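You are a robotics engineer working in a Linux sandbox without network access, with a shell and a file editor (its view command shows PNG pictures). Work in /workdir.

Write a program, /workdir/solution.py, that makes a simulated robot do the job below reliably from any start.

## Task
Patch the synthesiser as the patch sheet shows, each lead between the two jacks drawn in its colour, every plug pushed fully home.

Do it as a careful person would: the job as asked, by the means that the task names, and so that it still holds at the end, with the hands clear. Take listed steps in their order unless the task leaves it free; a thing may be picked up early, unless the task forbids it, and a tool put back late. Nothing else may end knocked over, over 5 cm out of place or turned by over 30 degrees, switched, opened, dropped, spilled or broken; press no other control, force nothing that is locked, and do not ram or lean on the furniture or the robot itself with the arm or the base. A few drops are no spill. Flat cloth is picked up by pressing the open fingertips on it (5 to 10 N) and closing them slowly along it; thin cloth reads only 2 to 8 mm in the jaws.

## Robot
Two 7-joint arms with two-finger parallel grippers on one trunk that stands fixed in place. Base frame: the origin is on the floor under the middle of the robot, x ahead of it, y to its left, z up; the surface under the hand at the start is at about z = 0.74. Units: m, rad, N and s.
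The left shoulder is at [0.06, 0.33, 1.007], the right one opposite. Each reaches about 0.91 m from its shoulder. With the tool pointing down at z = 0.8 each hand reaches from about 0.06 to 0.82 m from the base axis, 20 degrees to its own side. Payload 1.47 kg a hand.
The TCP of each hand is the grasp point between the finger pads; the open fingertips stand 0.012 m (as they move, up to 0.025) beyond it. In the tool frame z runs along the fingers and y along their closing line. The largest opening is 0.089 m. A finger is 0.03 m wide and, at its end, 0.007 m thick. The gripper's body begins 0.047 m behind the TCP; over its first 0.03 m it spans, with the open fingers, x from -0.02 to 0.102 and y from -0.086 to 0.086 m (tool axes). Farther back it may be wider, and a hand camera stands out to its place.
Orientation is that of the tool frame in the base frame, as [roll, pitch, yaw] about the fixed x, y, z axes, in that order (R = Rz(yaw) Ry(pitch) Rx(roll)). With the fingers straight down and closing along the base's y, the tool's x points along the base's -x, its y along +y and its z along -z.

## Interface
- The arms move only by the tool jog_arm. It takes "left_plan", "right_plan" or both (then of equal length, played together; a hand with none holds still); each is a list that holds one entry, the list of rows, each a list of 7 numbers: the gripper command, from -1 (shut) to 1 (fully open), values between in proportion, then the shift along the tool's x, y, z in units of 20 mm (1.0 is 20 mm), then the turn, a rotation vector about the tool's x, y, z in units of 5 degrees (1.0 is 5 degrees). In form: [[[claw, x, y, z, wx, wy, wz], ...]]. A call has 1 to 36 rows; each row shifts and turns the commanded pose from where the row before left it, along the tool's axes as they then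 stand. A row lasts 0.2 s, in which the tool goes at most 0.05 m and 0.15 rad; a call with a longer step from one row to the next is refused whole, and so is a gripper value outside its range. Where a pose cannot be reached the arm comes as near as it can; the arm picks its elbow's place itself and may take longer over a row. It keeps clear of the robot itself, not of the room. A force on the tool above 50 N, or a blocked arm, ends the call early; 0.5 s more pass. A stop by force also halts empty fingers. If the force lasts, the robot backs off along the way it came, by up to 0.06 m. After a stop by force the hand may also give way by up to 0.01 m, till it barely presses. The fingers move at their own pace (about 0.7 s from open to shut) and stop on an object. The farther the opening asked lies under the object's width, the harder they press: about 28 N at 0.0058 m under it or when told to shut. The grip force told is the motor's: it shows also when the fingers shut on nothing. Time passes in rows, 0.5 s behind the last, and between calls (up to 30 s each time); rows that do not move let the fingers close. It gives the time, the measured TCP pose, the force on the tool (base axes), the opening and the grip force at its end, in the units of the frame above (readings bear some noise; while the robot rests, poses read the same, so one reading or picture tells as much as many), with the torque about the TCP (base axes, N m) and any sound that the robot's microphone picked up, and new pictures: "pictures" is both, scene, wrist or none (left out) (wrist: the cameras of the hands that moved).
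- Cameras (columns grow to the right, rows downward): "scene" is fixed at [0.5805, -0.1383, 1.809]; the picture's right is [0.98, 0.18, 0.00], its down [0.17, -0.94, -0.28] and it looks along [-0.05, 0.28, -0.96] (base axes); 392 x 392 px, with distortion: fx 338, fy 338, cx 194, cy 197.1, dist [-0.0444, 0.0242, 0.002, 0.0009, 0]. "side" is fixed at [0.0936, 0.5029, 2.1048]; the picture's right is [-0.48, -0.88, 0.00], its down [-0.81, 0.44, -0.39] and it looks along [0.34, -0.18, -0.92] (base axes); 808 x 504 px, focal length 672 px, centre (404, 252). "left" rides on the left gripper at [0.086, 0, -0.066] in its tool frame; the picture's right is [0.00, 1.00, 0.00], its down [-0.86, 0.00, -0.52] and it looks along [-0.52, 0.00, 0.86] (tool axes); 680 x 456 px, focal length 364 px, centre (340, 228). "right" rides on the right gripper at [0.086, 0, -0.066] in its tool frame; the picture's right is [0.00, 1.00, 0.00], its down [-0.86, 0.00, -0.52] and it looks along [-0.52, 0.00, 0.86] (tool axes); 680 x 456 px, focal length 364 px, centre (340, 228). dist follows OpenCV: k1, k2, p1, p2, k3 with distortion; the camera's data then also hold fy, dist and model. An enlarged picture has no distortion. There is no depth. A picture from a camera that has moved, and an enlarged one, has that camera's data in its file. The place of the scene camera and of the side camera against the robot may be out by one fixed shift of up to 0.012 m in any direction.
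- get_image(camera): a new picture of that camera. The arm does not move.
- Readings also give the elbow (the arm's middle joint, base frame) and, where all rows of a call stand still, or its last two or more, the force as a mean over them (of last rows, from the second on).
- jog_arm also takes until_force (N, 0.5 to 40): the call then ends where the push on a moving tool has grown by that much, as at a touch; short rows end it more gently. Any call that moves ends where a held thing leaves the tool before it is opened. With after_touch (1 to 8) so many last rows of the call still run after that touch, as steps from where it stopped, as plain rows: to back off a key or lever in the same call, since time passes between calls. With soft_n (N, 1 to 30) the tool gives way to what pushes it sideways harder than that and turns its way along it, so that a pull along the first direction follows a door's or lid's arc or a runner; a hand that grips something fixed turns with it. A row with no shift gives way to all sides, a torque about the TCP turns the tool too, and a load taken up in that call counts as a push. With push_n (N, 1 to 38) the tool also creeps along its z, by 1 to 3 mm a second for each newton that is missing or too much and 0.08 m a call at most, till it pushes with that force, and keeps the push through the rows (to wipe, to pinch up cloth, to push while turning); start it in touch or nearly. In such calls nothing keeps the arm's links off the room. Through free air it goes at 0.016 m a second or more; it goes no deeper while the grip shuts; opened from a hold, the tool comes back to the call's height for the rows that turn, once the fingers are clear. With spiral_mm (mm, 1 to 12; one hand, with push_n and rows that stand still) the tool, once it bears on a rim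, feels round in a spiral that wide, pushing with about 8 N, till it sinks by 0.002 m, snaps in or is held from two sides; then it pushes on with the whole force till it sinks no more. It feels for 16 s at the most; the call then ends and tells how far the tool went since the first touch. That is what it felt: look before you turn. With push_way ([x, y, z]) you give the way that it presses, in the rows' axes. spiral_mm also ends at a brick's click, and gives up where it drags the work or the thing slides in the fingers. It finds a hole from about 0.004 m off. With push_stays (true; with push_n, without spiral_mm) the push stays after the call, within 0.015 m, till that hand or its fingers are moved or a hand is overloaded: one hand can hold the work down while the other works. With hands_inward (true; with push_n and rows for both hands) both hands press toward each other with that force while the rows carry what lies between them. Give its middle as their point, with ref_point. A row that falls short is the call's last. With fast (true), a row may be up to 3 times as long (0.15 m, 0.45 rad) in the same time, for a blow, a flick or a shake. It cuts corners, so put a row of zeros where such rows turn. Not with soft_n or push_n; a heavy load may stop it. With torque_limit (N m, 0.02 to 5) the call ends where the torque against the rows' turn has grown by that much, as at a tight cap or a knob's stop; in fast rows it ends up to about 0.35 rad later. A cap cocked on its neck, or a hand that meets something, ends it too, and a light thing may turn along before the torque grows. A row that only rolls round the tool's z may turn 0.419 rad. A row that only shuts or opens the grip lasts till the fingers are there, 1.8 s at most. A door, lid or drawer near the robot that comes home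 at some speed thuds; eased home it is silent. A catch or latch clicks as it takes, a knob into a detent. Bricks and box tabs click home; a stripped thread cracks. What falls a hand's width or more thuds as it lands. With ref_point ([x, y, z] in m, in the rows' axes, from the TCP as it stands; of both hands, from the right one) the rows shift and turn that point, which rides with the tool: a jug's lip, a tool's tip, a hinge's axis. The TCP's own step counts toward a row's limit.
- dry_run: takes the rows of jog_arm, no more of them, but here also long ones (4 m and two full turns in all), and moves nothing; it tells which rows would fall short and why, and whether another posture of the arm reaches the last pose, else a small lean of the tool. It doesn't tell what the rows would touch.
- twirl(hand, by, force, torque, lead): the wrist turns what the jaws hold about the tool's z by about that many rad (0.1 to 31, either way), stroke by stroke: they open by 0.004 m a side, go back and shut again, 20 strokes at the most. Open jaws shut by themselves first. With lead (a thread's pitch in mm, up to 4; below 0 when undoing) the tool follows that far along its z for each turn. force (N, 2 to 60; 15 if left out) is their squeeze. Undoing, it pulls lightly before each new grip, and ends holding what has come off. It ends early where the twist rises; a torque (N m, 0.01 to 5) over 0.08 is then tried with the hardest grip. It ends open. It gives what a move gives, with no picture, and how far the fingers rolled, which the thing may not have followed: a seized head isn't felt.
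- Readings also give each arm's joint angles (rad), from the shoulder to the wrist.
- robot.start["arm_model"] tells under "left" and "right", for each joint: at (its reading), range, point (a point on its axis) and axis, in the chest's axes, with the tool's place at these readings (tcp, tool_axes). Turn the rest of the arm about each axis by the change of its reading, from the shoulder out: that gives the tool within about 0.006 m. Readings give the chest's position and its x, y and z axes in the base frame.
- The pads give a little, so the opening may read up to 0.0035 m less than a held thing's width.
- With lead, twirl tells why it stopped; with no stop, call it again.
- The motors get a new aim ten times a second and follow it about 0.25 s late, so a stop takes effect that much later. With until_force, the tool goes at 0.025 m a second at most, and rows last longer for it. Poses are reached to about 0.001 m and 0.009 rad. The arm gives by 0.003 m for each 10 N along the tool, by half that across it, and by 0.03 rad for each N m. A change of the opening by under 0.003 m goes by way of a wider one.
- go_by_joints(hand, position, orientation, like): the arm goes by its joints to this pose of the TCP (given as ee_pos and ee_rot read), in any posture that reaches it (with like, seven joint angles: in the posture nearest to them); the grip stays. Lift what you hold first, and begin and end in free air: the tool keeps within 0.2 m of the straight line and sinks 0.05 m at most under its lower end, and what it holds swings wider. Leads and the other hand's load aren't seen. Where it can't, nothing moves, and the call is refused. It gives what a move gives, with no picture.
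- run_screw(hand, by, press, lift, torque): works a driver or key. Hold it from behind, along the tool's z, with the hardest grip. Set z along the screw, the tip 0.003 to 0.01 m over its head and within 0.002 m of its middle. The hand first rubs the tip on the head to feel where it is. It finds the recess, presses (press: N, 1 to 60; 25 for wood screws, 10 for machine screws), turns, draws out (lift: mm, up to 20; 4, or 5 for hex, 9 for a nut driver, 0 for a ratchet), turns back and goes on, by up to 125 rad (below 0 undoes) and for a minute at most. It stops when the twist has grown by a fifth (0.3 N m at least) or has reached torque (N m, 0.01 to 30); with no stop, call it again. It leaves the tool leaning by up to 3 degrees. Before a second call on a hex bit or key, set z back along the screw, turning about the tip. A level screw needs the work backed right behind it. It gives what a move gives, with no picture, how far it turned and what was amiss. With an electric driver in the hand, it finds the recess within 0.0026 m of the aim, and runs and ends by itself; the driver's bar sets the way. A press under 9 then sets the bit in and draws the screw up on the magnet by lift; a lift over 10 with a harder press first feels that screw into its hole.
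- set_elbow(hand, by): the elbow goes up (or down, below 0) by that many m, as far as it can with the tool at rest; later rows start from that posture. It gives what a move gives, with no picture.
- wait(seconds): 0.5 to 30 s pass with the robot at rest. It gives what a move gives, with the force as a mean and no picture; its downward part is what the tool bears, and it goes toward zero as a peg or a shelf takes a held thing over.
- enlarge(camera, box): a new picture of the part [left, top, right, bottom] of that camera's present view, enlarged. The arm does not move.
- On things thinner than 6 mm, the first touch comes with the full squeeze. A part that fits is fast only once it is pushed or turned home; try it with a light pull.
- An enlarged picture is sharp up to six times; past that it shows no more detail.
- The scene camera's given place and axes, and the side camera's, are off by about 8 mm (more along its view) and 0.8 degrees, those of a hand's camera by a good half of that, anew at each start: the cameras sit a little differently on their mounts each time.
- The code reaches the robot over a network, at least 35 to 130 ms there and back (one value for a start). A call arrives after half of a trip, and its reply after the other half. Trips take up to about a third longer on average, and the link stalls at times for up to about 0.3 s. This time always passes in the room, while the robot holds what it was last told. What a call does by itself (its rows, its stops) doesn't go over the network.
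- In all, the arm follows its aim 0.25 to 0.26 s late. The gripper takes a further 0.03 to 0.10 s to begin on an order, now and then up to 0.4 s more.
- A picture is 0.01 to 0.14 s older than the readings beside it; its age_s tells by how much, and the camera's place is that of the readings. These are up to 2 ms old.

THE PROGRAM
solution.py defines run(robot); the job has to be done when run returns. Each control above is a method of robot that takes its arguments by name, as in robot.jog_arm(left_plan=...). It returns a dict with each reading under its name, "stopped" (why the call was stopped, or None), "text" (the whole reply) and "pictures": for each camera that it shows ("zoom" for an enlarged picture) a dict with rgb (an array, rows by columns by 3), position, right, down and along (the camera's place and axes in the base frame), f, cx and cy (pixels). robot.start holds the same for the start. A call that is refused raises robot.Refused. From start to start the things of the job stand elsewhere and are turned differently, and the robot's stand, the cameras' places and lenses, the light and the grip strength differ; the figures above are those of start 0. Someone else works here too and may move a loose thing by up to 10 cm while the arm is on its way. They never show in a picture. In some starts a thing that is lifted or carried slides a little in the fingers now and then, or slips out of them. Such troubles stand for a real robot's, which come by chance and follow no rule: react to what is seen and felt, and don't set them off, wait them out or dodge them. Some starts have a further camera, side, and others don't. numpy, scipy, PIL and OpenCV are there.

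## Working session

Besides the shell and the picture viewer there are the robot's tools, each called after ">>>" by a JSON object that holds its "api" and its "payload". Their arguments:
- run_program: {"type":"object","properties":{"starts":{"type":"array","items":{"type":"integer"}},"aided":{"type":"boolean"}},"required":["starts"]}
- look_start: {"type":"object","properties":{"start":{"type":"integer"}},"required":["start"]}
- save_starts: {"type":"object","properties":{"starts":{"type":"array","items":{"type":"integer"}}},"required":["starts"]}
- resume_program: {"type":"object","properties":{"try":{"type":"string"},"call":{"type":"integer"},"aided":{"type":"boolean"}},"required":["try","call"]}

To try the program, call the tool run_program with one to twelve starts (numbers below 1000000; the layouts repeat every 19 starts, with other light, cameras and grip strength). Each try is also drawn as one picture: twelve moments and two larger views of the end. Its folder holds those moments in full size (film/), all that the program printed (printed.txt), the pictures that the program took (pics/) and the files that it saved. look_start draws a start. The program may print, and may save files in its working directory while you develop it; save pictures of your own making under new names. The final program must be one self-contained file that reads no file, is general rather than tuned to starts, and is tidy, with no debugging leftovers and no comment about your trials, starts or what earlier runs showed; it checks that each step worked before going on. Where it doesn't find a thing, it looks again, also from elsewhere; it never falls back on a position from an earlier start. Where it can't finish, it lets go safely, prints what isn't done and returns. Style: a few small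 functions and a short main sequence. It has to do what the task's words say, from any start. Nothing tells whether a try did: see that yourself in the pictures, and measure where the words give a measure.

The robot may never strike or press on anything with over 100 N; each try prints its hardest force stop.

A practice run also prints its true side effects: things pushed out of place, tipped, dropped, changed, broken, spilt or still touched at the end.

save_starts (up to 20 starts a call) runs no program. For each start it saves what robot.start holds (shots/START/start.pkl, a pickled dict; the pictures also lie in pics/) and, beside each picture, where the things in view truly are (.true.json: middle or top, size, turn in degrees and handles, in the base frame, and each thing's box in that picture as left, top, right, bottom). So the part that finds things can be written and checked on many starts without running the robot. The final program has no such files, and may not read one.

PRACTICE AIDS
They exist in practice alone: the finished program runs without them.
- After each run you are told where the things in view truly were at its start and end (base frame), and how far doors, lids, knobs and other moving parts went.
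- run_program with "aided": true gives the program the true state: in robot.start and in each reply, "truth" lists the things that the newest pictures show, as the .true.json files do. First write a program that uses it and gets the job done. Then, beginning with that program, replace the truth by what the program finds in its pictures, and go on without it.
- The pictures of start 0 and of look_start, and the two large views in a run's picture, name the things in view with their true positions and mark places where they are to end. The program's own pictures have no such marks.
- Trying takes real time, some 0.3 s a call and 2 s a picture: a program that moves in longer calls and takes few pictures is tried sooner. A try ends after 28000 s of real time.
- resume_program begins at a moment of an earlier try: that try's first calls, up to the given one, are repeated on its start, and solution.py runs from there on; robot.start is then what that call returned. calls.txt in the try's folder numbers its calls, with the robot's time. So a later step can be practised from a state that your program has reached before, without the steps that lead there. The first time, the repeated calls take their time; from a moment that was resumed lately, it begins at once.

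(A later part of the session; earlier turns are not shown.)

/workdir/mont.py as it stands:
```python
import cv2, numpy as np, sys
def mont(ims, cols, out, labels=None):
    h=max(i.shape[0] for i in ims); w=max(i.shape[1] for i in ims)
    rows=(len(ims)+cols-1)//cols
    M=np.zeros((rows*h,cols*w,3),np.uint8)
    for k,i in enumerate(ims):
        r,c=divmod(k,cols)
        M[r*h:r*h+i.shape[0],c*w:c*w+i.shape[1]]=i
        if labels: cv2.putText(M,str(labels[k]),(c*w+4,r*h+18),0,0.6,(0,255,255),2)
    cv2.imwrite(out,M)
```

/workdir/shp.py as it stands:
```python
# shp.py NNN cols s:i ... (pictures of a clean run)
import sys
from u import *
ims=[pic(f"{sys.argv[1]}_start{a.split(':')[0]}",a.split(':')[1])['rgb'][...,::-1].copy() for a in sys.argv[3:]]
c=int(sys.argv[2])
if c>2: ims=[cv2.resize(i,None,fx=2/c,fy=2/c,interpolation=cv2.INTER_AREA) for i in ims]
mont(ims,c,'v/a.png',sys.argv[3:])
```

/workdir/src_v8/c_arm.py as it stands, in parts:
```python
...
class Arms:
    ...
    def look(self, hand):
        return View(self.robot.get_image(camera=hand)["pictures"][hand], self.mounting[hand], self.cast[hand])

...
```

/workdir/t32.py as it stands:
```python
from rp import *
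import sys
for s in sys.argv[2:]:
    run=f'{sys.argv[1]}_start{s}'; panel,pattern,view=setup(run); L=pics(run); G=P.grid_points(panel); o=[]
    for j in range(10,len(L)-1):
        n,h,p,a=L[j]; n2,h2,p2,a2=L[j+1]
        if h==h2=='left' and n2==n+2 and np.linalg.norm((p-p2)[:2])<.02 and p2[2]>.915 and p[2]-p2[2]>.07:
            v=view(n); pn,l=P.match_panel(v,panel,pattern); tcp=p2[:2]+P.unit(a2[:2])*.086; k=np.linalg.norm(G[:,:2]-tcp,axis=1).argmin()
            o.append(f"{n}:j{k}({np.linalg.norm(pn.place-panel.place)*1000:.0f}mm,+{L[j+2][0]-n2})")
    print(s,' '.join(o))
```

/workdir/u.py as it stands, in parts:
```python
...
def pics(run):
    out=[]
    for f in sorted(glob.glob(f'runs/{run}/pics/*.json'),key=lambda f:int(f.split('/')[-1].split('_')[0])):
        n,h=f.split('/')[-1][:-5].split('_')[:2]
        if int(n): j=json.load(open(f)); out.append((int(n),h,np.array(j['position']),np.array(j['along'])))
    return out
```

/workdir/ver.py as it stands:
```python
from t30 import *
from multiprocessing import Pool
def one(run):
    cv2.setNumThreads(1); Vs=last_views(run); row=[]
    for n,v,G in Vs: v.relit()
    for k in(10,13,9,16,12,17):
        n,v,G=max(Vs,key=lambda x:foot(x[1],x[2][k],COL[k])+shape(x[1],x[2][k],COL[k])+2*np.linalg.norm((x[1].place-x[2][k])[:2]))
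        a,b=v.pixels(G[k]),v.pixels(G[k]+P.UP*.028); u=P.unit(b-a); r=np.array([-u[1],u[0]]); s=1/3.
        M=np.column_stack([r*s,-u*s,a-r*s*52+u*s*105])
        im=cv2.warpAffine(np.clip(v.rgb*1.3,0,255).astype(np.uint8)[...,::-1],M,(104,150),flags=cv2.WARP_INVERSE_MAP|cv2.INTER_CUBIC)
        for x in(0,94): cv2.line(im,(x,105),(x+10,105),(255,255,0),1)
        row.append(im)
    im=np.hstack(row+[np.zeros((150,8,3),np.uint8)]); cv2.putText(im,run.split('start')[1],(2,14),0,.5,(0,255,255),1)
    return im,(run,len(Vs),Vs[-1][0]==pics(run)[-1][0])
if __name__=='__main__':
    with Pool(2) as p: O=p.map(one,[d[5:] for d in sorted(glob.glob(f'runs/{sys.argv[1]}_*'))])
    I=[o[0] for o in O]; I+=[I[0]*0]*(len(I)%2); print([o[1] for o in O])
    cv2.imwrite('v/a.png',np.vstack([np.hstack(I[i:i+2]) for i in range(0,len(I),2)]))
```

>>> {"api": "run_program", "payload": {"starts": [190000,380004,570005,760009,950016,95017,38018,123456,271828,424242,654321,88888]}}

```text
start 190000: the program ran to its end; ended at 1012 s after 455 calls; force stops 0; side effects: none; picture: runs/039_start190000/film.png
truly, at the start (base frame, m): synthesiser cable middle [0.718, -0.103, 0.751]; synthesiser cable plug middle [0.617, -0.087, 0.754], turned -90.0 degrees; synthesiser cable plug middle [0.618, -0.12, 0.754], turned -90.0 degrees; synthesiser cable middle [0.6, 0.551, 0.751]; synthesiser cable plug middle [0.584, 0.451, 0.754], turned 0.0 degrees; synthesiser cable plug middle [0.618, 0.451, 0.754], turned 0.0 degrees; synthesiser cable middle [0.719, -0.241, 0.751]; synthesiser cable plug middle [0.618, -0.225, 0.754], turned -90.0 degrees; synthesiser cable plug middle [0.619, -0.258, 0.754], turned -90.0 degrees; synthesiser cable middle [0.462, 0.55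, 0.751]; synthesiser cable plug middle [0.446, 0.45, 0.754], turned 0.0 degrees; synthesiser cable plug middle [0.48, 0.45, 0.754], turned 0.0 degrees; synthesiser cable middle [0.669, 0.552, 0.751]; synthesiser cable plug middle [0.653, 0.451, 0.754], turned 0.0 degrees; synthesiser cable plug middle [0.687, 0.451, 0.754], turned 0.0 degrees; synthesiser cable middle [0.718, -0.172, 0.751]
truly, at the end (base frame, m): synthesiser cable middle [0.556, 0.319, 0.893]; synthesiser cable plug middle [0.563, 0.285, 0.795], turned 36.0 degrees; synthesiser cable plug middle [0.528, 0.338, 0.795], turned 110.0 degrees; synthesiser cable middle [0.53, 0.293, 0.886]; synthesiser cable plug middle [0.491, 0.34, 0.795], turned -80.0 degrees; synthesiser cable plug middle [0.521, 0.238, 0.795], turned -123.0 degrees; synthesiser cable middle [0.55, 0.266, 0.893]; synthesiser cable plug middle [0.559, 0.235, 0.795], turned 32.0 degrees; synthesiser cable plug middle [0.525, 0.288, 0.795], turned 112.0 degrees; synthesiser cable middle [0.538, 0.242, 0.886]; synthesiser cable plug middle [0.487, 0.29, 0.795], turned -74.0 degrees; synthesiser cable plug middle [0.556, 0.185, 0.795], turned -129.0 degrees; synthesiser cable middle [0.522, 0.185, 0.869]; synthesiser cable plug middle [0.484, 0.241, 0.795], turned -58.0 degrees; synthesiser cable plug middle [0.552, 0.135, 0.795], turned -140.0 degrees; synthesiser cable middle [0.492, 0.154, 0.827]
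All leads are patched.

start 380004: the program ran to its end; ended at 974 s after 451 calls; force stops 0; side effects: none; picture: runs/039_start380004/film.png
truly, at the start (base frame, m): synthesiser cable middle [0.718, -0.151, 0.751]; synthesiser cable plug middle [0.617, -0.134, 0.754], turned -90.0 degrees; synthesiser cable plug middle [0.617, -0.167, 0.754], turned -90.0 degrees; synthesiser cable middle [0.59, 0.503, 0.751]; synthesiser cable plug middle [0.572, 0.402, 0.754], turned -1.0 degrees; synthesiser cable plug middle [0.605, 0.402, 0.754], turned -1.0 degrees; synthesiser cable middle [0.718, -0.289, 0.751]; synthesiser cable plug middle [0.617, -0.272, 0.754], turned -90.0 degrees; synthesiser cable plug middle [0.617, -0.305, 0.754], turned -90.0 degrees; synthesiser cable middle [0.452, 0.505, 0.751]; synthesiser cable plug middle [0.434, 0.404, 0.754], turned -1.0 degrees; synthesiser cable plug middle [0.468, 0.404, 0.754], turned -1.0 degrees; synthesiser cable middle [0.659, 0.502, 0.751]; synthesiser cable plug middle [0.641, 0.401, 0.754], turned -1.0 degrees; synthesiser cable plug middle [0.674, 0.401, 0.754], turned -1.0 degrees; synthesiser cable middle [0.718, -0.22, 0.751]
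truly, at the end (base frame, m): synthesiser cable middle [0.559, 0.25, 0.89]; synthesiser cable plug middle [0.567, 0.21, 0.795], turned 38.0 degrees; synthesiser cable plug middle [0.529, 0.26, 0.795], turned 109.0 degrees; synthesiser cable middle [0.53, 0.212, 0.888]; synthesiser cable plug middle [0.491, 0.26, 0.795], turned -62.0 degrees; synthesiser cable plug middle [0.529, 0.16, 0.795], turned -126.0 degrees; synthesiser cable middle [0.551, 0.187, 0.893]; synthesiser cable plug middle [0.567, 0.16, 0.795], turned 37.0 degrees; synthesiser cable plug middle [0.529, 0.21, 0.795], turned 126.0 degrees; synthesiser cable middle [0.544, 0.164, 0.888]; synthesiser cable plug middle [0.491, 0.21, 0.795], turned -62.0 degrees; synthesiser cable plug middle [0.567, 0.11, 0.795], turned -123.0 degrees; synthesiser cable middle [0.545, 0.119, 0.887]; synthesiser cable plug middle [0.491, 0.16, 0.795], turned -68.0 degrees; synthesiser cable plug middle [0.567, 0.06, 0.795], turned -124.0 degrees; synthesiser cable middle [0.545, 0.071, 0.888]
All leads are patched.

start 570005: the program ran to its end; ended at 976 s after 454 calls; force stops 0; side effects: none; picture: runs/039_start570005/film.png
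truly, at the start (base frame, m): synthesiser cable middle [0.718, -0.15, 0.751]; synthesiser cable plug middle [0.617, -0.133, 0.754], turned -90.0 degrees; synthesiser cable plug middle [0.617, -0.167, 0.754], turned -90.0 degrees; synthesiser cable middle [0.601, 0.494, 0.751]; synthesiser cable plug middle [0.584, 0.393, 0.754], turned 0.0 degrees; synthesiser cable plug middle [0.617, 0.393, 0.754], turned 0.0 degrees; synthesiser cable middle [0.718, -0.288, 0.751]; synthesiser cable plug middle [0.617, -0.271, 0.754], turned -90.0 degrees; synthesiser cable plug middle [0.617, -0.305, 0.754], turned -90.0 degrees; synthesiser cable middle [0.463, 0.494, 0.751]; synthesiser cable plug middle [0.446, 0.394, 0.754], turned 0.0 degrees; synthesiser cable plug middle [0.479, 0.394, 0.754], turned 0.0 degrees; synthesiser cable middle [0.67, 0.494, 0.751]; synthesiser cable plug middle [0.653, 0.393, 0.754], turned 0.0 degrees; synthesiser cable plug middle [0.686, 0.393, 0.754], turned 0.0 degrees; synthesiser cable middle [0.718, -0.219, 0.751]
truly, at the end (base frame, m): synthesiser cable middle [0.555, 0.256, 0.894]; synthesiser cable plug middle [0.568, 0.226, 0.795], turned 37.0 degrees; synthesiser cable plug middle [0.53, 0.277, 0.795], turned 123.0 degrees; synthesiser cable middle [0.53, 0.228, 0.889]; synthesiser cable plug middle [0.492, 0.277, 0.795], turned -60.0 degrees; synthesiser cable plug middle [0.53, 0.176, 0.795], turned -131.0 degrees; synthesiser cable middle [0.56, 0.209, 0.891]; synthesiser cable plug middle [0.568, 0.176, 0.795], turned 31.0 degrees; synthesiser cable plug middle [0.53, 0.227, 0.795], turned 127.0 degrees; synthesiser cable middle [0.544, 0.179, 0.888]; synthesiser cable plug middle [0.492, 0.227, 0.795], turned -62.0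 degrees; synthesiser cable plug middle [0.568, 0.126, 0.795], turned -125.0 degrees; synthesiser cable middle [0.549, 0.135, 0.886]; synthesiser cable plug middle [0.492, 0.177, 0.795], turned -65.0 degrees; synthesiser cable plug middle [0.568, 0.077, 0.795], turned -126.0 degrees; synthesiser cable middle [0.546, 0.089, 0.889]
All leads are patched.

start 760009: the program ran to its end; ended at 992 s after 454 calls; force stops 0; side effects: none; picture: runs/039_start760009/film.png
truly, at the start (base frame, m): synthesiser cable middle [0.768, -0.15, 0.751]; synthesiser cable plug middle [0.667, -0.133, 0.754], turned -90.0 degrees; synthesiser cable plug middle [0.667, -0.167, 0.754], turned -90.0 degrees; synthesiser cable middle [0.669, 0.505, 0.751]; synthesiser cable plug middle [0.65, 0.405, 0.754], turned -1.0 degrees; synthesiser cable plug middle [0.684, 0.405, 0.754], turned -1.0 degrees; synthesiser cable middle [0.768, -0.288, 0.751]; synthesiser cable plug middle [0.667, -0.271, 0.754], turned -90.0 degrees; synthesiser cable plug middle [0.667, -0.305, 0.754], turned -90.0 degrees; synthesiser cable middle [0.531, 0.508, 0.751]; synthesiser cable plug middle [0.512, 0.408, 0.754], turned -1.0 degrees; synthesiser cable plug middle [0.546, 0.407, 0.754], turned -1.0 degrees; synthesiser cable middle [0.738, 0.504, 0.751]; synthesiser cable plug middle [0.719, 0.404, 0.754], turned -1.0 degrees; synthesiser cable plug middle [0.753, 0.403, 0.754], turned -1.0 degrees; synthesiser cable middle [0.768, -0.219, 0.751]
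truly, at the end (base frame, m): synthesiser cable middle [0.61, 0.249, 0.893]; synthesiser cable plug middle [0.621, 0.216, 0.795], turned 36.0 degrees; synthesiser cable plug middle [0.584, 0.268, 0.795], turned 115.0 degrees; synthesiser cable middle [0.585, 0.22, 0.888]; synthesiser cable plug middle [0.546, 0.268, 0.795], turned -66.0 degrees; synthesiser cable plug middle [0.581, 0.167, 0.795], turned -127.0 degrees; synthesiser cable middle [0.601, 0.2, 0.879]; synthesiser cable plug middle [0.619, 0.167, 0.795], turned 25.0 degrees; synthesiser cable plug middle [0.583, 0.217, 0.795], turned 126.0 degrees; synthesiser cable middle [0.597, 0.171, 0.887]; synthesiser cable plug middle [0.545, 0.218, 0.795], turned -67.0 degrees; synthesiser cable plug middle [0.618, 0.117, 0.795], turned -126.0 degrees; synthesiser cable middle [0.598, 0.126, 0.886]; synthesiser cable plug middle [0.543, 0.168, 0.795], turned -66.0 degrees; synthesiser cable plug middle [0.617, 0.067, 0.795], turned -127.0 degrees; synthesiser cable middle [0.593, 0.078, 0.889]
All leads are patched.

start 950016: the program ran to its end; ended at 1731 s after 820 calls; force stops 0; side effects: none; picture: runs/039_start950016/film.png
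truly, at the start (base frame, m): synthesiser cable middle [0.818, -0.2, 0.751]; synthesiser cable plug middle [0.717, -0.183, 0.754], turned -90.0 degrees; synthesiser cable plug middle [0.717, -0.217, 0.754], turned -90.0 degrees; synthesiser cable middle [0.704, 0.453, 0.751]; synthesiser cable plug middle [0.69, 0.352, 0.754], turned 2.0 degrees; synthesiser cable plug middle [0.724, 0.353, 0.754], turned 2.0 degrees; synthesiser cable middle [0.818, -0.338, 0.751]; synthesiser cable plug middle [0.717, -0.321, 0.754], turned -90.0 degrees; synthesiser cable plug middle [0.717, -0.355, 0.754], turned -90.0 degrees; synthesiser cable middle [0.566, 0.449, 0.751]; synthesiser cable plug middle [0.552, 0.348, 0.754], turned 2.0 degrees; synthesiser cable plug middle [0.586, 0.349, 0.754], turned 2.0 degrees; synthesiser cable middle [0.773, 0.455, 0.751]; synthesiser cable plug middle [0.759, 0.354, 0.754], turned 2.0 degrees; synthesiser cable plug middle [0.793, 0.355, 0.754], turned 2.0 degrees; synthesiser cable middle [0.818, -0.269, 0.751]
truly, at the end (base frame, m): synthesiser cable middle [0.644, 0.215, 0.891]; synthesiser cable plug middle [0.655, 0.177, 0.795], turned 35.0 degrees; synthesiser cable plug middle [0.613, 0.224, 0.795], turned 128.0 degrees; synthesiser cable middle [0.616, 0.177, 0.889]; synthesiser cable plug middle [0.576, 0.22, 0.795], turned -58.0 degrees; synthesiser cable plug middle [0.622, 0.124, 0.795], turned -119.0 degrees; synthesiser cable middle [0.606, 0.147, 0.832]; synthesiser cable plug middle [0.659, 0.127, 0.795], turned 11.0 degrees; synthesiser cable plug middle [0.617, 0.174, 0.795], turned 137.0 degrees; synthesiser cable middle [0.637, 0.122, 0.876]; synthesiser cable plug middle [0.664, 0.077, 0.795], turned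 10.0 degrees; synthesiser cable plug middle [0.58, 0.171, 0.795], turned -115.0 degrees; synthesiser cable middle [0.654, 0.089, 0.829]; synthesiser cable plug middle [0.668, 0.027, 0.795], turned -120.0 degrees; synthesiser cable plug middle [0.584, 0.121, 0.795], turned -45.0 degrees; synthesiser cable middle [0.654, 0.065, 0.845]
The yellow lead is put aside: a move was stopped; a plug would not go into its jack; the right hand missed a plug's shaft.
All leads are patched.

start 95017: the program ran to its end; ended at 1113 s after 500 calls; force stops 0; side effects: none; picture: runs/039_start95017/film.png
truly, at the start (base frame, m): synthesiser cable middle [0.718, -0.151, 0.751]; synthesiser cable plug middle [0.617, -0.134, 0.754], turned -90.0 degrees; synthesiser cable plug middle [0.617, -0.167, 0.754], turned -90.0 degrees; synthesiser cable middle [0.625, 0.496, 0.751]; synthesiser cable plug middle [0.605, 0.396, 0.754], turned -2.0 degrees; synthesiser cable plug middle [0.638, 0.395, 0.754], turned -2.0 degrees; synthesiser cable middle [0.718, -0.289, 0.751]; synthesiser cable plug middle [0.617, -0.272, 0.754], turned -90.0 degrees; synthesiser cable plug middle [0.617, -0.305, 0.754], turned -90.0 degrees; synthesiser cable middle [0.487, 0.501, 0.751]; synthesiser cable plug middle [0.467, 0.401, 0.754], turned -2.0 degrees; synthesiser cable plug middle [0.501, 0.4, 0.754], turned -2.0 degrees; synthesiser cable middle [0.694, 0.494, 0.751]; synthesiser cable plug middle [0.674, 0.394, 0.754], turned -2.0 degrees; synthesiser cable plug middle [0.707, 0.393, 0.754], turned -2.0 degrees; synthesiser cable middle [0.718, -0.22, 0.751]
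truly, at the end (base frame, m): synthesiser cable middle [0.521, 0.247, 0.894]; synthesiser cable plug middle [0.539, 0.22, 0.795], turned 40.0 degrees; synthesiser cable plug middle [0.497, 0.267, 0.795], turned 127.0 degrees; synthesiser cable middle [0.509, 0.209, 0.828]; synthesiser cable plug middle [0.459, 0.263, 0.795], turned 91.0 degrees; synthesiser cable plug middle [0.505, 0.167, 0.795], turned 43.0 degrees; synthesiser cable middle [0.517, 0.197, 0.874]; synthesiser cable plug middle [0.543, 0.17, 0.795], turned 32.0 degrees; synthesiser cable plug middle [0.501, 0.217, 0.795], turned 130.0 degrees; synthesiser cable middle [0.52, 0.175, 0.887]; synthesiser cable plug middle [0.463, 0.214, 0.795], turned -61.0 degrees; synthesiser cable plug middle [0.547, 0.12, 0.795], turned -116.0 degrees; synthesiser cable middle [0.523, 0.125, 0.887]; synthesiser cable plug middle [0.467, 0.164, 0.795], turned -61.0 degrees; synthesiser cable plug middle [0.551, 0.07, 0.795], turned -120.0 degrees; synthesiser cable middle [0.526, 0.078, 0.888]
All leads are patched.

start 38018: the program ran to its end; ended at 995 s after 452 calls; force stops 0; side effects: none; picture: runs/039_start38018/film.png
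truly, at the start (base frame, m): synthesiser cable middle [0.718, -0.15, 0.751]; synthesiser cable plug middle [0.617, -0.133, 0.754], turned -90.0 degrees; synthesiser cable plug middle [0.617, -0.167, 0.754], turned -90.0 degrees; synthesiser cable middle [0.607, 0.499, 0.751]; synthesiser cable plug middle [0.591, 0.398, 0.754], turned 1.0 degrees; synthesiser cable plug middle [0.625, 0.399, 0.754], turned 1.0 degrees; synthesiser cable middle [0.718, -0.288, 0.751]; synthesiser cable plug middle [0.617, -0.271, 0.754], turned -90.0 degrees; synthesiser cable plug middle [0.617, -0.305, 0.754], turned -90.0 degrees; synthesiser cable middle [0.469, 0.498, 0.751]; synthesiser cable plug middle [0.453, 0.397, 0.754], turned 1.0 degrees; synthesiser cable plug middle [0.487, 0.397, 0.754], turned 1.0 degrees; synthesiser cable middle [0.676, 0.5, 0.751]; synthesiser cable plug middle [0.66, 0.399, 0.754], turned 1.0 degrees; synthesiser cable plug middle [0.694, 0.399, 0.754], turned 1.0 degrees; synthesiser cable middle [0.718, -0.219, 0.751]
truly, at the end (base frame, m): synthesiser cable middle [0.525, 0.258, 0.893]; synthesiser cable plug middle [0.54, 0.226, 0.795], turned 48.0 degrees; synthesiser cable plug middle [0.495, 0.27, 0.795], turned 123.0 degrees; synthesiser cable middle [0.499, 0.222, 0.889]; synthesiser cable plug middle [0.457, 0.264, 0.795], turned -56.0 degrees; synthesiser cable plug middle [0.509, 0.171, 0.795], turned -119.0 degrees; synthesiser cable middle [0.53, 0.202, 0.892]; synthesiser cable plug middle [0.547, 0.176, 0.795], turned 41.0 degrees; synthesiser cable plug middle [0.502, 0.22, 0.795], turned 132.0 degrees; synthesiser cable middle [0.521, 0.178, 0.888]; synthesiser cable plug middle [0.464, 0.215, 0.795], turned -52.0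 degrees; synthesiser cable plug middle [0.554, 0.127, 0.795], turned -120.0 degrees; synthesiser cable middle [0.53, 0.131, 0.887]; synthesiser cable plug middle [0.472, 0.165, 0.795], turned -57.0 degrees; synthesiser cable plug middle [0.561, 0.077, 0.795], turned -120.0 degrees; synthesiser cable middle [0.537, 0.085, 0.889]
All leads are patched.

start 123456: the program ran to its end; ended at 955 s after 446 calls; force stops 0; side effects: none; picture: runs/039_start123456/film.png
truly, at the start (base frame, m): synthesiser cable middle [0.718, -0.15, 0.751]; synthesiser cable plug middle [0.617, -0.133, 0.754], turned -90.0 degrees; synthesiser cable plug middle [0.617, -0.167, 0.754], turned -90.0 degrees; synthesiser cable middle [0.581, 0.504, 0.751]; synthesiser cable plug middle [0.566, 0.403, 0.754], turned 1.0 degrees; synthesiser cable plug middle [0.6, 0.404, 0.754], turned 1.0 degrees; synthesiser cable middle [0.718, -0.288, 0.751]; synthesiser cable plug middle [0.617, -0.271, 0.754], turned -90.0 degrees; synthesiser cable plug middle [0.617, -0.305, 0.754], turned -90.0 degrees; synthesiser cable middle [0.443, 0.501, 0.751]; synthesiser cable plug middle [0.428, 0.401, 0.754], turned 1.0 degrees; synthesiser cable plug middle [0.462, 0.401, 0.754], turned 1.0 degrees; synthesiser cable middle [0.65, 0.505, 0.751]; synthesiser cable plug middle [0.635, 0.404, 0.754], turned 1.0 degrees; synthesiser cable plug middle [0.669, 0.405, 0.754], turned 1.0 degrees; synthesiser cable middle [0.718, -0.219, 0.751]
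truly, at the end (base frame, m): synthesiser cable middle [0.537, 0.249, 0.894]; synthesiser cable plug middle [0.553, 0.219, 0.795], turned 44.0 degrees; synthesiser cable plug middle [0.511, 0.266, 0.795], turned 119.0 degrees; synthesiser cable middle [0.513, 0.218, 0.889]; synthesiser cable plug middle [0.473, 0.262, 0.795], turned -54.0 degrees; synthesiser cable plug middle [0.52, 0.166, 0.795], turned -123.0 degrees; synthesiser cable middle [0.53, 0.195, 0.875]; synthesiser cable plug middle [0.557, 0.17, 0.795], turned 31.0 degrees; synthesiser cable plug middle [0.515, 0.216, 0.795], turned 135.0 degrees; synthesiser cable middle [0.532, 0.173, 0.887]; synthesiser cable plug middle [0.477, 0.212, 0.795], turned -48.0 degrees; synthesiser cable plug middle [0.562, 0.12, 0.795], turned -127.0 degrees; synthesiser cable middle [0.54, 0.126, 0.886]; synthesiser cable plug middle [0.482, 0.163, 0.795], turned -68.0 degrees; synthesiser cable plug middle [0.566, 0.07, 0.795], turned -121.0 degrees; synthesiser cable middle [0.53, 0.082, 0.868]
All leads are patched.

start 271828: the program ran to its end; ended at 974 s after 447 calls; force stops 0; side effects: none; picture: runs/039_start271828/film.png
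truly, at the start (base frame, m): synthesiser cable middle [0.718, -0.15, 0.751]; synthesiser cable plug middle [0.617, -0.133, 0.754], turned -90.0 degrees; synthesiser cable plug middle [0.617, -0.167, 0.754], turned -90.0 degrees; synthesiser cable middle [0.585, 0.503, 0.751]; synthesiser cable plug middle [0.572, 0.402, 0.754], turned 2.0 degrees; synthesiser cable plug middle [0.606, 0.403, 0.754], turned 2.0 degrees; synthesiser cable middle [0.718, -0.288, 0.751]; synthesiser cable plug middle [0.617, -0.271, 0.754], turned -90.0 degrees; synthesiser cable plug middle [0.617, -0.305, 0.754], turned -90.0 degrees; synthesiser cable middle [0.447, 0.498, 0.751]; synthesiser cable plug middle [0.434, 0.397, 0.754], turned 2.0 degrees; synthesiser cable plug middle [0.468, 0.398, 0.754], turned 2.0 degrees; synthesiser cable middle [0.654, 0.505, 0.751]; synthesiser cable plug middle [0.641, 0.404, 0.754], turned 2.0 degrees; synthesiser cable plug middle [0.675, 0.406, 0.754], turned 2.0 degrees; synthesiser cable middle [0.718, -0.219, 0.751]
truly, at the end (base frame, m): synthesiser cable middle [0.551, 0.265, 0.894]; synthesiser cable plug middle [0.563, 0.235, 0.795], turned 35.0 degrees; synthesiser cable plug middle [0.524, 0.285, 0.795], turned 124.0 degrees; synthesiser cable middle [0.532, 0.24, 0.885]; synthesiser cable plug middle [0.486, 0.284, 0.795], turned -54.0 degrees; synthesiser cable plug middle [0.526, 0.184, 0.795], turned -132.0 degrees; synthesiser cable middle [0.551, 0.215, 0.887]; synthesiser cable plug middle [0.564, 0.185, 0.795], turned 27.0 degrees; synthesiser cable plug middle [0.525, 0.235, 0.795], turned 132.0 degrees; synthesiser cable middle [0.542, 0.192, 0.887]; synthesiser cable plug middle [0.487, 0.234, 0.795], turned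 -56.0 degrees; synthesiser cable plug middle [0.564, 0.135, 0.795], turned -127.0 degrees; synthesiser cable middle [0.543, 0.144, 0.886]; synthesiser cable plug middle [0.488, 0.184, 0.795], turned -63.0 degrees; synthesiser cable plug middle [0.565, 0.085, 0.795], turned -123.0 degrees; synthesiser cable middle [0.545, 0.098, 0.888]
All leads are patched.

start 424242: the program ran to its end; ended at 966 s after 456 calls; force stops 0; side effects: none; picture: runs/039_start424242/film.png
truly, at the start (base frame, m): synthesiser cable middle [0.773, -0.154, 0.751]; synthesiser cable plug middle [0.672, -0.138, 0.754], turned -89.0 degrees; synthesiser cable plug middle [0.673, -0.172, 0.754], turned -89.0 degrees; synthesiser cable middle [0.64, 0.491, 0.751]; synthesiser cable plug middle [0.623, 0.39, 0.754], turned 0.0 degrees; synthesiser cable plug middle [0.656, 0.39, 0.754], turned 0.0 degrees; synthesiser cable middle [0.775, -0.292, 0.751]; synthesiser cable plug middle [0.674, -0.276, 0.754], turned -89.0 degrees; synthesiser cable plug middle [0.674, -0.31, 0.754], turned -89.0 degrees; synthesiser cable middle [0.502, 0.491, 0.751]; synthesiser cable plug middle [0.485, 0.39, 0.754], turned 0.0 degrees; synthesiser cable plug middle [0.518, 0.39, 0.754], turned 0.0 degrees; synthesiser cable middle [0.709, 0.491, 0.751]; synthesiser cable plug middle [0.692, 0.39, 0.754], turned 0.0 degrees; synthesiser cable plug middle [0.725, 0.39, 0.754], turned 0.0 degrees; synthesiser cable middle [0.774, -0.223, 0.751]
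truly, at the end (base frame, m): synthesiser cable middle [0.598, 0.238, 0.894]; synthesiser cable plug middle [0.613, 0.22, 0.795], turned 36.0 degrees; synthesiser cable plug middle [0.575, 0.27, 0.795], turned 121.0 degrees; synthesiser cable middle [0.574, 0.223, 0.889]; synthesiser cable plug middle [0.537, 0.27, 0.795], turned -55.0 degrees; synthesiser cable plug middle [0.575, 0.17, 0.795], turned -125.0 degrees; synthesiser cable middle [0.599, 0.218, 0.889]; synthesiser cable plug middle [0.613, 0.17, 0.795], turned 32.0 degrees; synthesiser cable plug middle [0.575, 0.22, 0.795], turned 129.0 degrees; synthesiser cable middle [0.589, 0.174, 0.888]; synthesiser cable plug middle [0.537, 0.22, 0.795], turned -62.0 degrees; synthesiser cable plug middle [0.613, 0.12, 0.795], turned -124.0 degrees; synthesiser cable middle [0.591, 0.129, 0.887]; synthesiser cable plug middle [0.537, 0.17, 0.795], turned -59.0 degrees; synthesiser cable plug middle [0.614, 0.07, 0.795], turned -123.0 degrees; synthesiser cable middle [0.593, 0.081, 0.888]
All leads are patched.

start 654321: the program ran to its end; ended at 989 s after 457 calls; force stops 0; side effects: none; picture: runs/039_start654321/film.png
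truly, at the start (base frame, m): synthesiser cable middle [0.718, -0.15, 0.751]; synthesiser cable plug middle [0.617, -0.133, 0.754], turned -90.0 degrees; synthesiser cable plug middle [0.617, -0.167, 0.754], turned -90.0 degrees; synthesiser cable middle [0.607, 0.499, 0.751]; synthesiser cable plug middle [0.591, 0.398, 0.754], turned 1.0 degrees; synthesiser cable plug middle [0.625, 0.399, 0.754], turned 1.0 degrees; synthesiser cable middle [0.718, -0.288, 0.751]; synthesiser cable plug middle [0.617, -0.271, 0.754], turned -90.0 degrees; synthesiser cable plug middle [0.617, -0.305, 0.754], turned -90.0 degrees; synthesiser cable middle [0.469, 0.498, 0.751]; synthesiser cable plug middle [0.453, 0.397, 0.754], turned 1.0 degrees; synthesiser cable plug middle [0.487, 0.397, 0.754], turned 1.0 degrees; synthesiser cable middle [0.676, 0.5, 0.751]; synthesiser cable plug middle [0.66, 0.399, 0.754], turned 1.0 degrees; synthesiser cable plug middle [0.694, 0.399, 0.754], turned 1.0 degrees; synthesiser cable middle [0.718, -0.219, 0.751]
truly, at the end (base frame, m): synthesiser cable middle [0.524, 0.255, 0.893]; synthesiser cable plug middle [0.54, 0.226, 0.795], turned 49.0 degrees; synthesiser cable plug middle [0.495, 0.27, 0.795], turned 126.0 degrees; synthesiser cable middle [0.502, 0.223, 0.888]; synthesiser cable plug middle [0.457, 0.264, 0.795], turned -64.0 degrees; synthesiser cable plug middle [0.509, 0.171, 0.795], turned -112.0 degrees; synthesiser cable middle [0.534, 0.205, 0.89]; synthesiser cable plug middle [0.547, 0.176, 0.795], turned 40.0 degrees; synthesiser cable plug middle [0.502, 0.22, 0.795], turned 132.0 degrees; synthesiser cable middle [0.522, 0.179, 0.887]; synthesiser cable plug middle [0.464, 0.215, 0.795], turned -53.0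 degrees; synthesiser cable plug middle [0.554, 0.127, 0.795], turned -117.0 degrees; synthesiser cable middle [0.527, 0.13, 0.888]; synthesiser cable plug middle [0.472, 0.165, 0.795], turned -53.0 degrees; synthesiser cable plug middle [0.561, 0.077, 0.795], turned -120.0 degrees; synthesiser cable middle [0.536, 0.084, 0.889]
All leads are patched.

start 88888: the program ran to its end; ended at 997 s after 454 calls; force stops 0; side effects: none; picture: runs/039_start88888/film.png
truly, at the start (base frame, m): synthesiser cable middle [0.72, -0.154, 0.751]; synthesiser cable plug middle [0.62, -0.137, 0.754], turned -90.0 degrees; synthesiser cable plug middle [0.62, -0.171, 0.754], turned -90.0 degrees; synthesiser cable middle [0.59, 0.491, 0.751]; synthesiser cable plug middle [0.573, 0.39, 0.754], turned 0.0 degrees; synthesiser cable plug middle [0.606, 0.39, 0.754], turned 0.0 degrees; synthesiser cable middle [0.719, -0.292, 0.751]; synthesiser cable plug middle [0.619, -0.275, 0.754], turned -90.0 degrees; synthesiser cable plug middle [0.619, -0.309, 0.754], turned -90.0 degrees; synthesiser cable middle [0.452, 0.491, 0.751]; synthesiser cable plug middle [0.435, 0.39, 0.754], turned 0.0 degrees; synthesiser cable plug middle [0.468, 0.39, 0.754], turned 0.0 degrees; synthesiser cable middle [0.659, 0.491, 0.751]; synthesiser cable plug middle [0.642, 0.39, 0.754], turned 0.0 degrees; synthesiser cable plug middle [0.675, 0.39, 0.754], turned 0.0 degrees; synthesiser cable middle [0.72, -0.223, 0.751]
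truly, at the end (base frame, m): synthesiser cable middle [0.552, 0.271, 0.894]; synthesiser cable plug middle [0.564, 0.241, 0.795], turned 35.0 degrees; synthesiser cable plug middle [0.526, 0.291, 0.795], turned 121.0 degrees; synthesiser cable middle [0.527, 0.244, 0.888]; synthesiser cable plug middle [0.488, 0.291, 0.795], turned -54.0 degrees; synthesiser cable plug middle [0.526, 0.191, 0.795], turned -127.0 degrees; synthesiser cable middle [0.553, 0.22, 0.892]; synthesiser cable plug middle [0.564, 0.191, 0.795], turned 31.0 degrees; synthesiser cable plug middle [0.526, 0.241, 0.795], turned 125.0 degrees; synthesiser cable middle [0.541, 0.196, 0.888]; synthesiser cable plug middle [0.488, 0.241, 0.795], turned -59.0 degrees; synthesiser cable plug middle [0.565, 0.141, 0.795], turned -128.0 degrees; synthesiser cable middle [0.543, 0.148, 0.887]; synthesiser cable plug middle [0.488, 0.191, 0.795], turned -63.0 degrees; synthesiser cable plug middle [0.565, 0.091, 0.795], turned -125.0 degrees; synthesiser cable middle [0.542, 0.102, 0.888]
All leads are patched.
```

```bash
cd /workdir && python3 ver.py 039; python3 t32.py 039 190000 950016 95017 123456
```

```text
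[('039_start123456', 3, True), ('039_start190000', 6, True), ('039_start271828', 3, True), ('039_start380004', 4, True), ('039_start38018', 5, True), ('039_start424242', 5, True), ('039_start570005', 5, True), ('039_start654321', 6, True), ('039_start760009', 5, True), ('039_start88888', 5, True), ('039_start950016', 5, True), ('039_start95017', 5, True)]
190000 62:j1(2mm,+10) 125:j4(1mm,+10) 187:j0(2mm,+8) 204:j7(1mm,+8) 246:j3(1mm,+8) 262:j11(1mm,+8) 304:j6(0mm,+8) 320:j14(1mm,+9) 355:j10(1mm,+8) 371:j13(0mm,+9) 406:j9(0mm,+7) 421:j16(1mm,+8) 462:j12(1mm,+8) 478:j17(2mm,+7)
950016 62:j1(2mm,+10) 122:j4(2mm,+9) 140:j8(1mm,+9) 184:j0(2mm,+8) 244:j3(1mm,+24) 283:j3(1mm,+24) 321:j3(1mm,+37) 476:j6(0mm,+7) 526:j10(1mm,+7) 542:j13(2mm,+8) 576:j9(1mm,+7) 591:j16(2mm,+9) 633:j12(2mm,+7) 648:j17(4mm,+9) 699:j3(2mm,+10) 798:j3(1mm,+23) 835:j3(1mm,+14) 857:j11(1mm,+8)
95017 62:j1(2mm,+10) 124:j4(2mm,+9) 142:j8(1mm,+10) 223:j0(2mm,+8) 239:j7(1mm,+8) 304:j11(0mm,+8) 345:j6(1mm,+8) 361:j14(1mm,+9) 403:j10(1mm,+11) 422:j13(1mm,+9) 457:j9(1mm,+7) 473:j16(1mm,+8) 514:j12(1mm,+8) 530:j17(1mm,+7)
123456 62:j1(1mm,+10) 124:j4(1mm,+9) 185:j0(1mm,+9) 202:j7(1mm,+8) 245:j3(1mm,+8) 261:j11(0mm,+8) 303:j6(0mm,+7) 319:j14(0mm,+9) 354:j10(1mm,+11) 373:j13(0mm,+9) 408:j9(0mm,+7) 424:j16(1mm,+7) 464:j12(1mm,+8) 480:j17(1mm,+7)
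```

View /workdir/v/a.png

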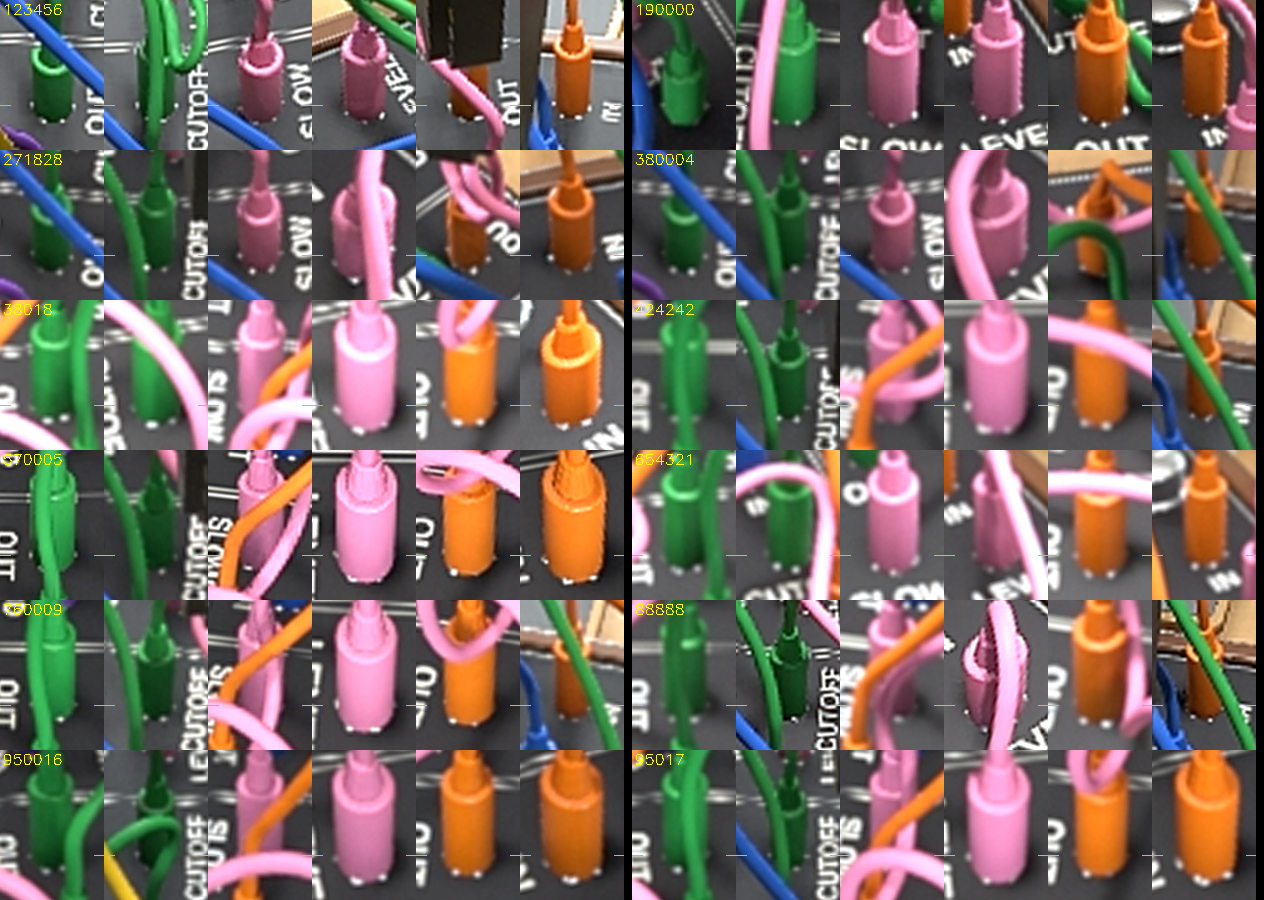

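```bash
cd /workdir && python3 shp.py 039 3 950016:184 950016:201 950016:203 950016:244 950016:246 950016:283 950016:285 950016:323 950016:701 950016:800 950016:837 950016:857; python3 - <<'E'
from u import *
print([(n,h[0]) for n,h,p,a in pics('039_start95017') if 140<n<225])
print([(n,h[0]) for n,h,p,a in pics('039_start950016') if 320<n<480 or 690<n<800])
E
```

```text
[(142, 'l'), (144, 'l'), (154, 'l'), (156, 'l'), (168, 'l'), (174, 'r'), (181, 'r'), (183, 'r'), (191, 'l'), (198, 'r'), (200, 'r'), (210, 'l'), (217, 'r'), (219, 'r'), (223, 'l')]
[(321, 'l'), (323, 'l'), (360, 'l'), (366, 'r'), (368, 'r'), (385, 'l'), (391, 'r'), (393, 'r'), (398, 'r'), (400, 'r'), (406, 'r'), (408, 'r'), (426, 'l'), (435, 'l'), (438, 'l'), (441, 'l'), (445, 'l'), (447, 'l'), (454, 'l'), (455, 'r'), (463, 'l'), (470, 'r'), (472, 'r'), (476, 'l'), (478, 'l'), (696, 'l'), (699, 'l'), (701, 'l'), (711, 'l'), (712, 'r'), (721, 'l'), (727, 'r'), (729, 'r'), (731, 'r'), (733, 'r'), (735, 'r'), (740, 'r'), (742, 'r'), (747, 'r'), (749, 'r'), (768, 'l'), (770, 'l'), (777, 'l'), (778, 'r'), (786, 'l'), (792, 'r'), (794, 'r'), (798, 'l')]Traceback (most recent call last):
  File "/workdir/shp.py", line 4, in <module>
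    ims=[pic(f"{sys.argv[1]}_start{a.split(':')[0]}",a.split(':')[1])['rgb'][...,::-1].copy() for a in sys.argv[3:]]
         ~~~^^^^^^^^^^^^^^^^^^^^^^^^^^^^^^^^^^^^^^^^^^^^^^^^^^^^^^^^^
  File "/workdir/u.py", line 19, in pic
    f=glob.glob(f'runs/{run}/pics/{int(name):03d}_*.png')[0]; p=json.load(open(f[:-3]+'json'))
      ~~~~~~~~~~~~~~~~~~~~~~~~~~~~~~~~~~~~~~~~~~~~~~~~~~~^^^
IndexError: list index out of range
```

View /workdir/v/a.png

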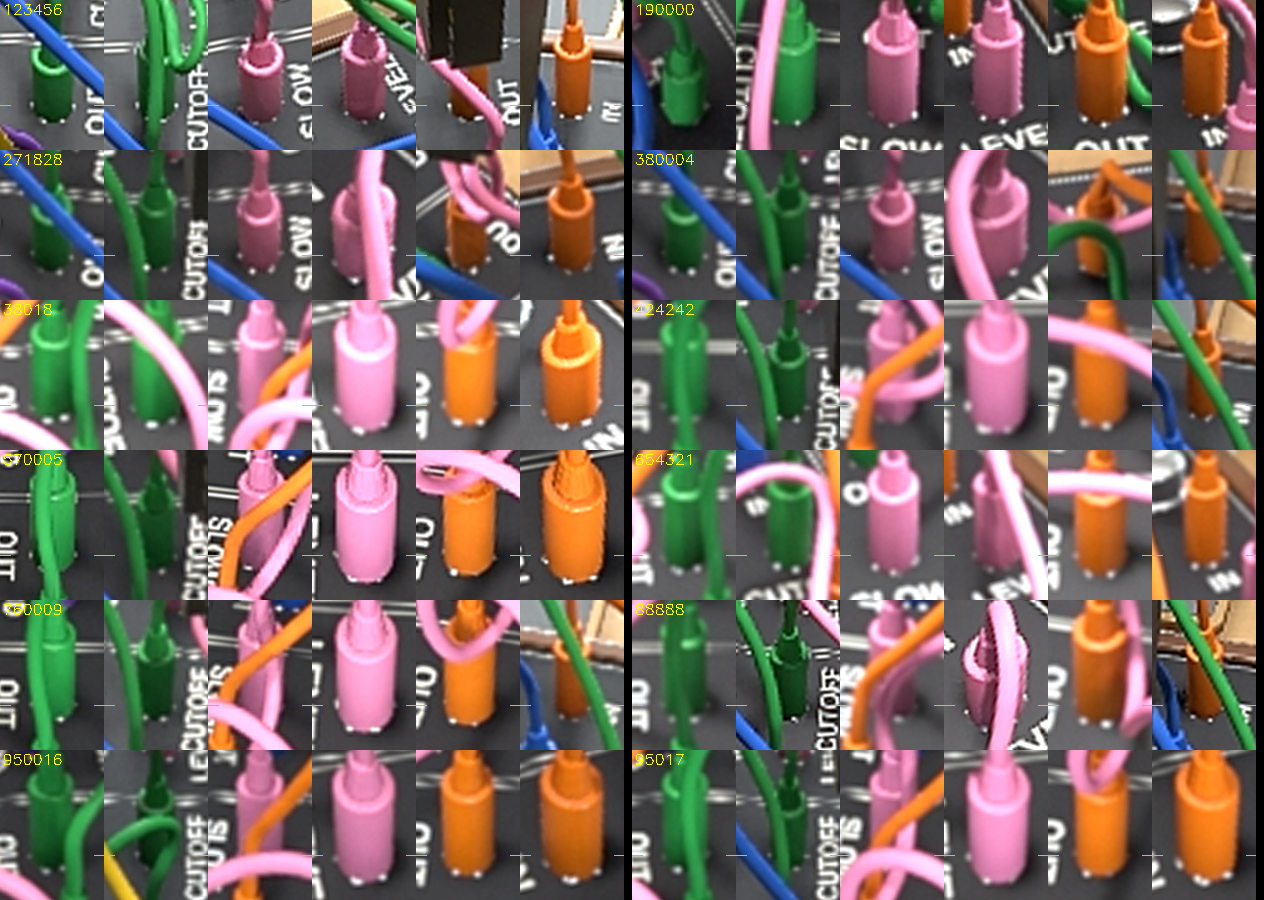

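```bash
cd /workdir && python3 - <<'E'
from u import *
print([(n,h[0]) for n,h,p,a in pics('039_start950016') if 135<n<250])
E
python3 shp.py 039 3 950016:184 950016:200 950016:202 950016:244 950016:246 950016:283 950016:285 950016:323 950016:701 950016:800 950016:837 950016:857; sed -n 178,250p runs/039_start950016/calls.txt | tr '\n' ';' | sed 's/ s / /g; s/jog_arm/j/g; s/get_image/IMG/g'
```

```text
[(140, 'l'), (142, 'l'), (151, 'l'), (153, 'l'), (161, 'l'), (162, 'r'), (171, 'l'), (177, 'r'), (179, 'r'), (184, 'l'), (186, 'l'), (194, 'l'), (200, 'l'), (203, 'l'), (212, 'l'), (214, 'l'), (222, 'l'), (223, 'r'), (231, 'l'), (238, 'r'), (240, 'r'), (244, 'l'), (246, 'l')]
178 382.9 IMG;179 387.5 j;180 387.6 IMG;181 390.9 j;182 392.7 j;183 393.5 j;184 394.5 j;185 400.1 j;186 402.2 j;187 402.3 IMG;188 402.4 IMG;189 404.4 j;190 405.6 j;191 406.6 j;192 409.2 j;193 411.9 j;194 415.0 go_by_joints;195 416.1 j;196 416.2 IMG;197 418.6 j;198 419.7 j;199 420.7 j;200 421.7 j;201 423.6 j;202 423.7 IMG;203 425.4 j;204 425.5 IMG;205 426.9 j;206 428.3 j;207 432.1 j;208 432.1 IMG;209 434.9 j;210 435.0 IMG;211 436.8 j;212 441.6 j;213 443.4 j;214 446.6 j;215 450.4 j;216 452.4 j;217 458.0 j;218 462.8 j;219 464.7 j;220 470.1 j;221 471.1 j;222 475.0 j;223 476.2 j;224 477.3 j;225 479.9 j;226 481.1 j;227 482.2 j;228 483.4 j;229 485.2 j;230 486.1 j;231 487.1 j;232 487.2 IMG;233 489.4 j;234 490.6 j;235 491.7 j;236 492.7 j;237 494.7 j;238 494.7 IMG;239 496.3 j;240 496.4 IMG;241 497.8 j;242 499.2 j;243 503.0 j;244 503.0 IMG;245 505.8 j;246 505.8 IMG;247 507.6 j;248 512.3 j;249 514.1 j;250 517.3 j;Traceback (most recent call last):
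  File "/workdir/shp.py", line 4, in <module>
    ims=[pic(f"{sys.argv[1]}_start{a.split(':')[0]}",a.split(':')[1])['rgb'][...,::-1].copy() for a in sys.argv[3:]]
         ~~~^^^^^^^^^^^^^^^^^^^^^^^^^^^^^^^^^^^^^^^^^^^^^^^^^^^^^^^^^
  File "/workdir/u.py", line 19, in pic
    f=glob.glob(f'runs/{run}/pics/{int(name):03d}_*.png')[0]; p=json.load(open(f[:-3]+'json'))
      ~~~~~~~~~~~~~~~~~~~~~~~~~~~~~~~~~~~~~~~~~~~~~~~~~~~^^^
IndexError: list index out of range
```

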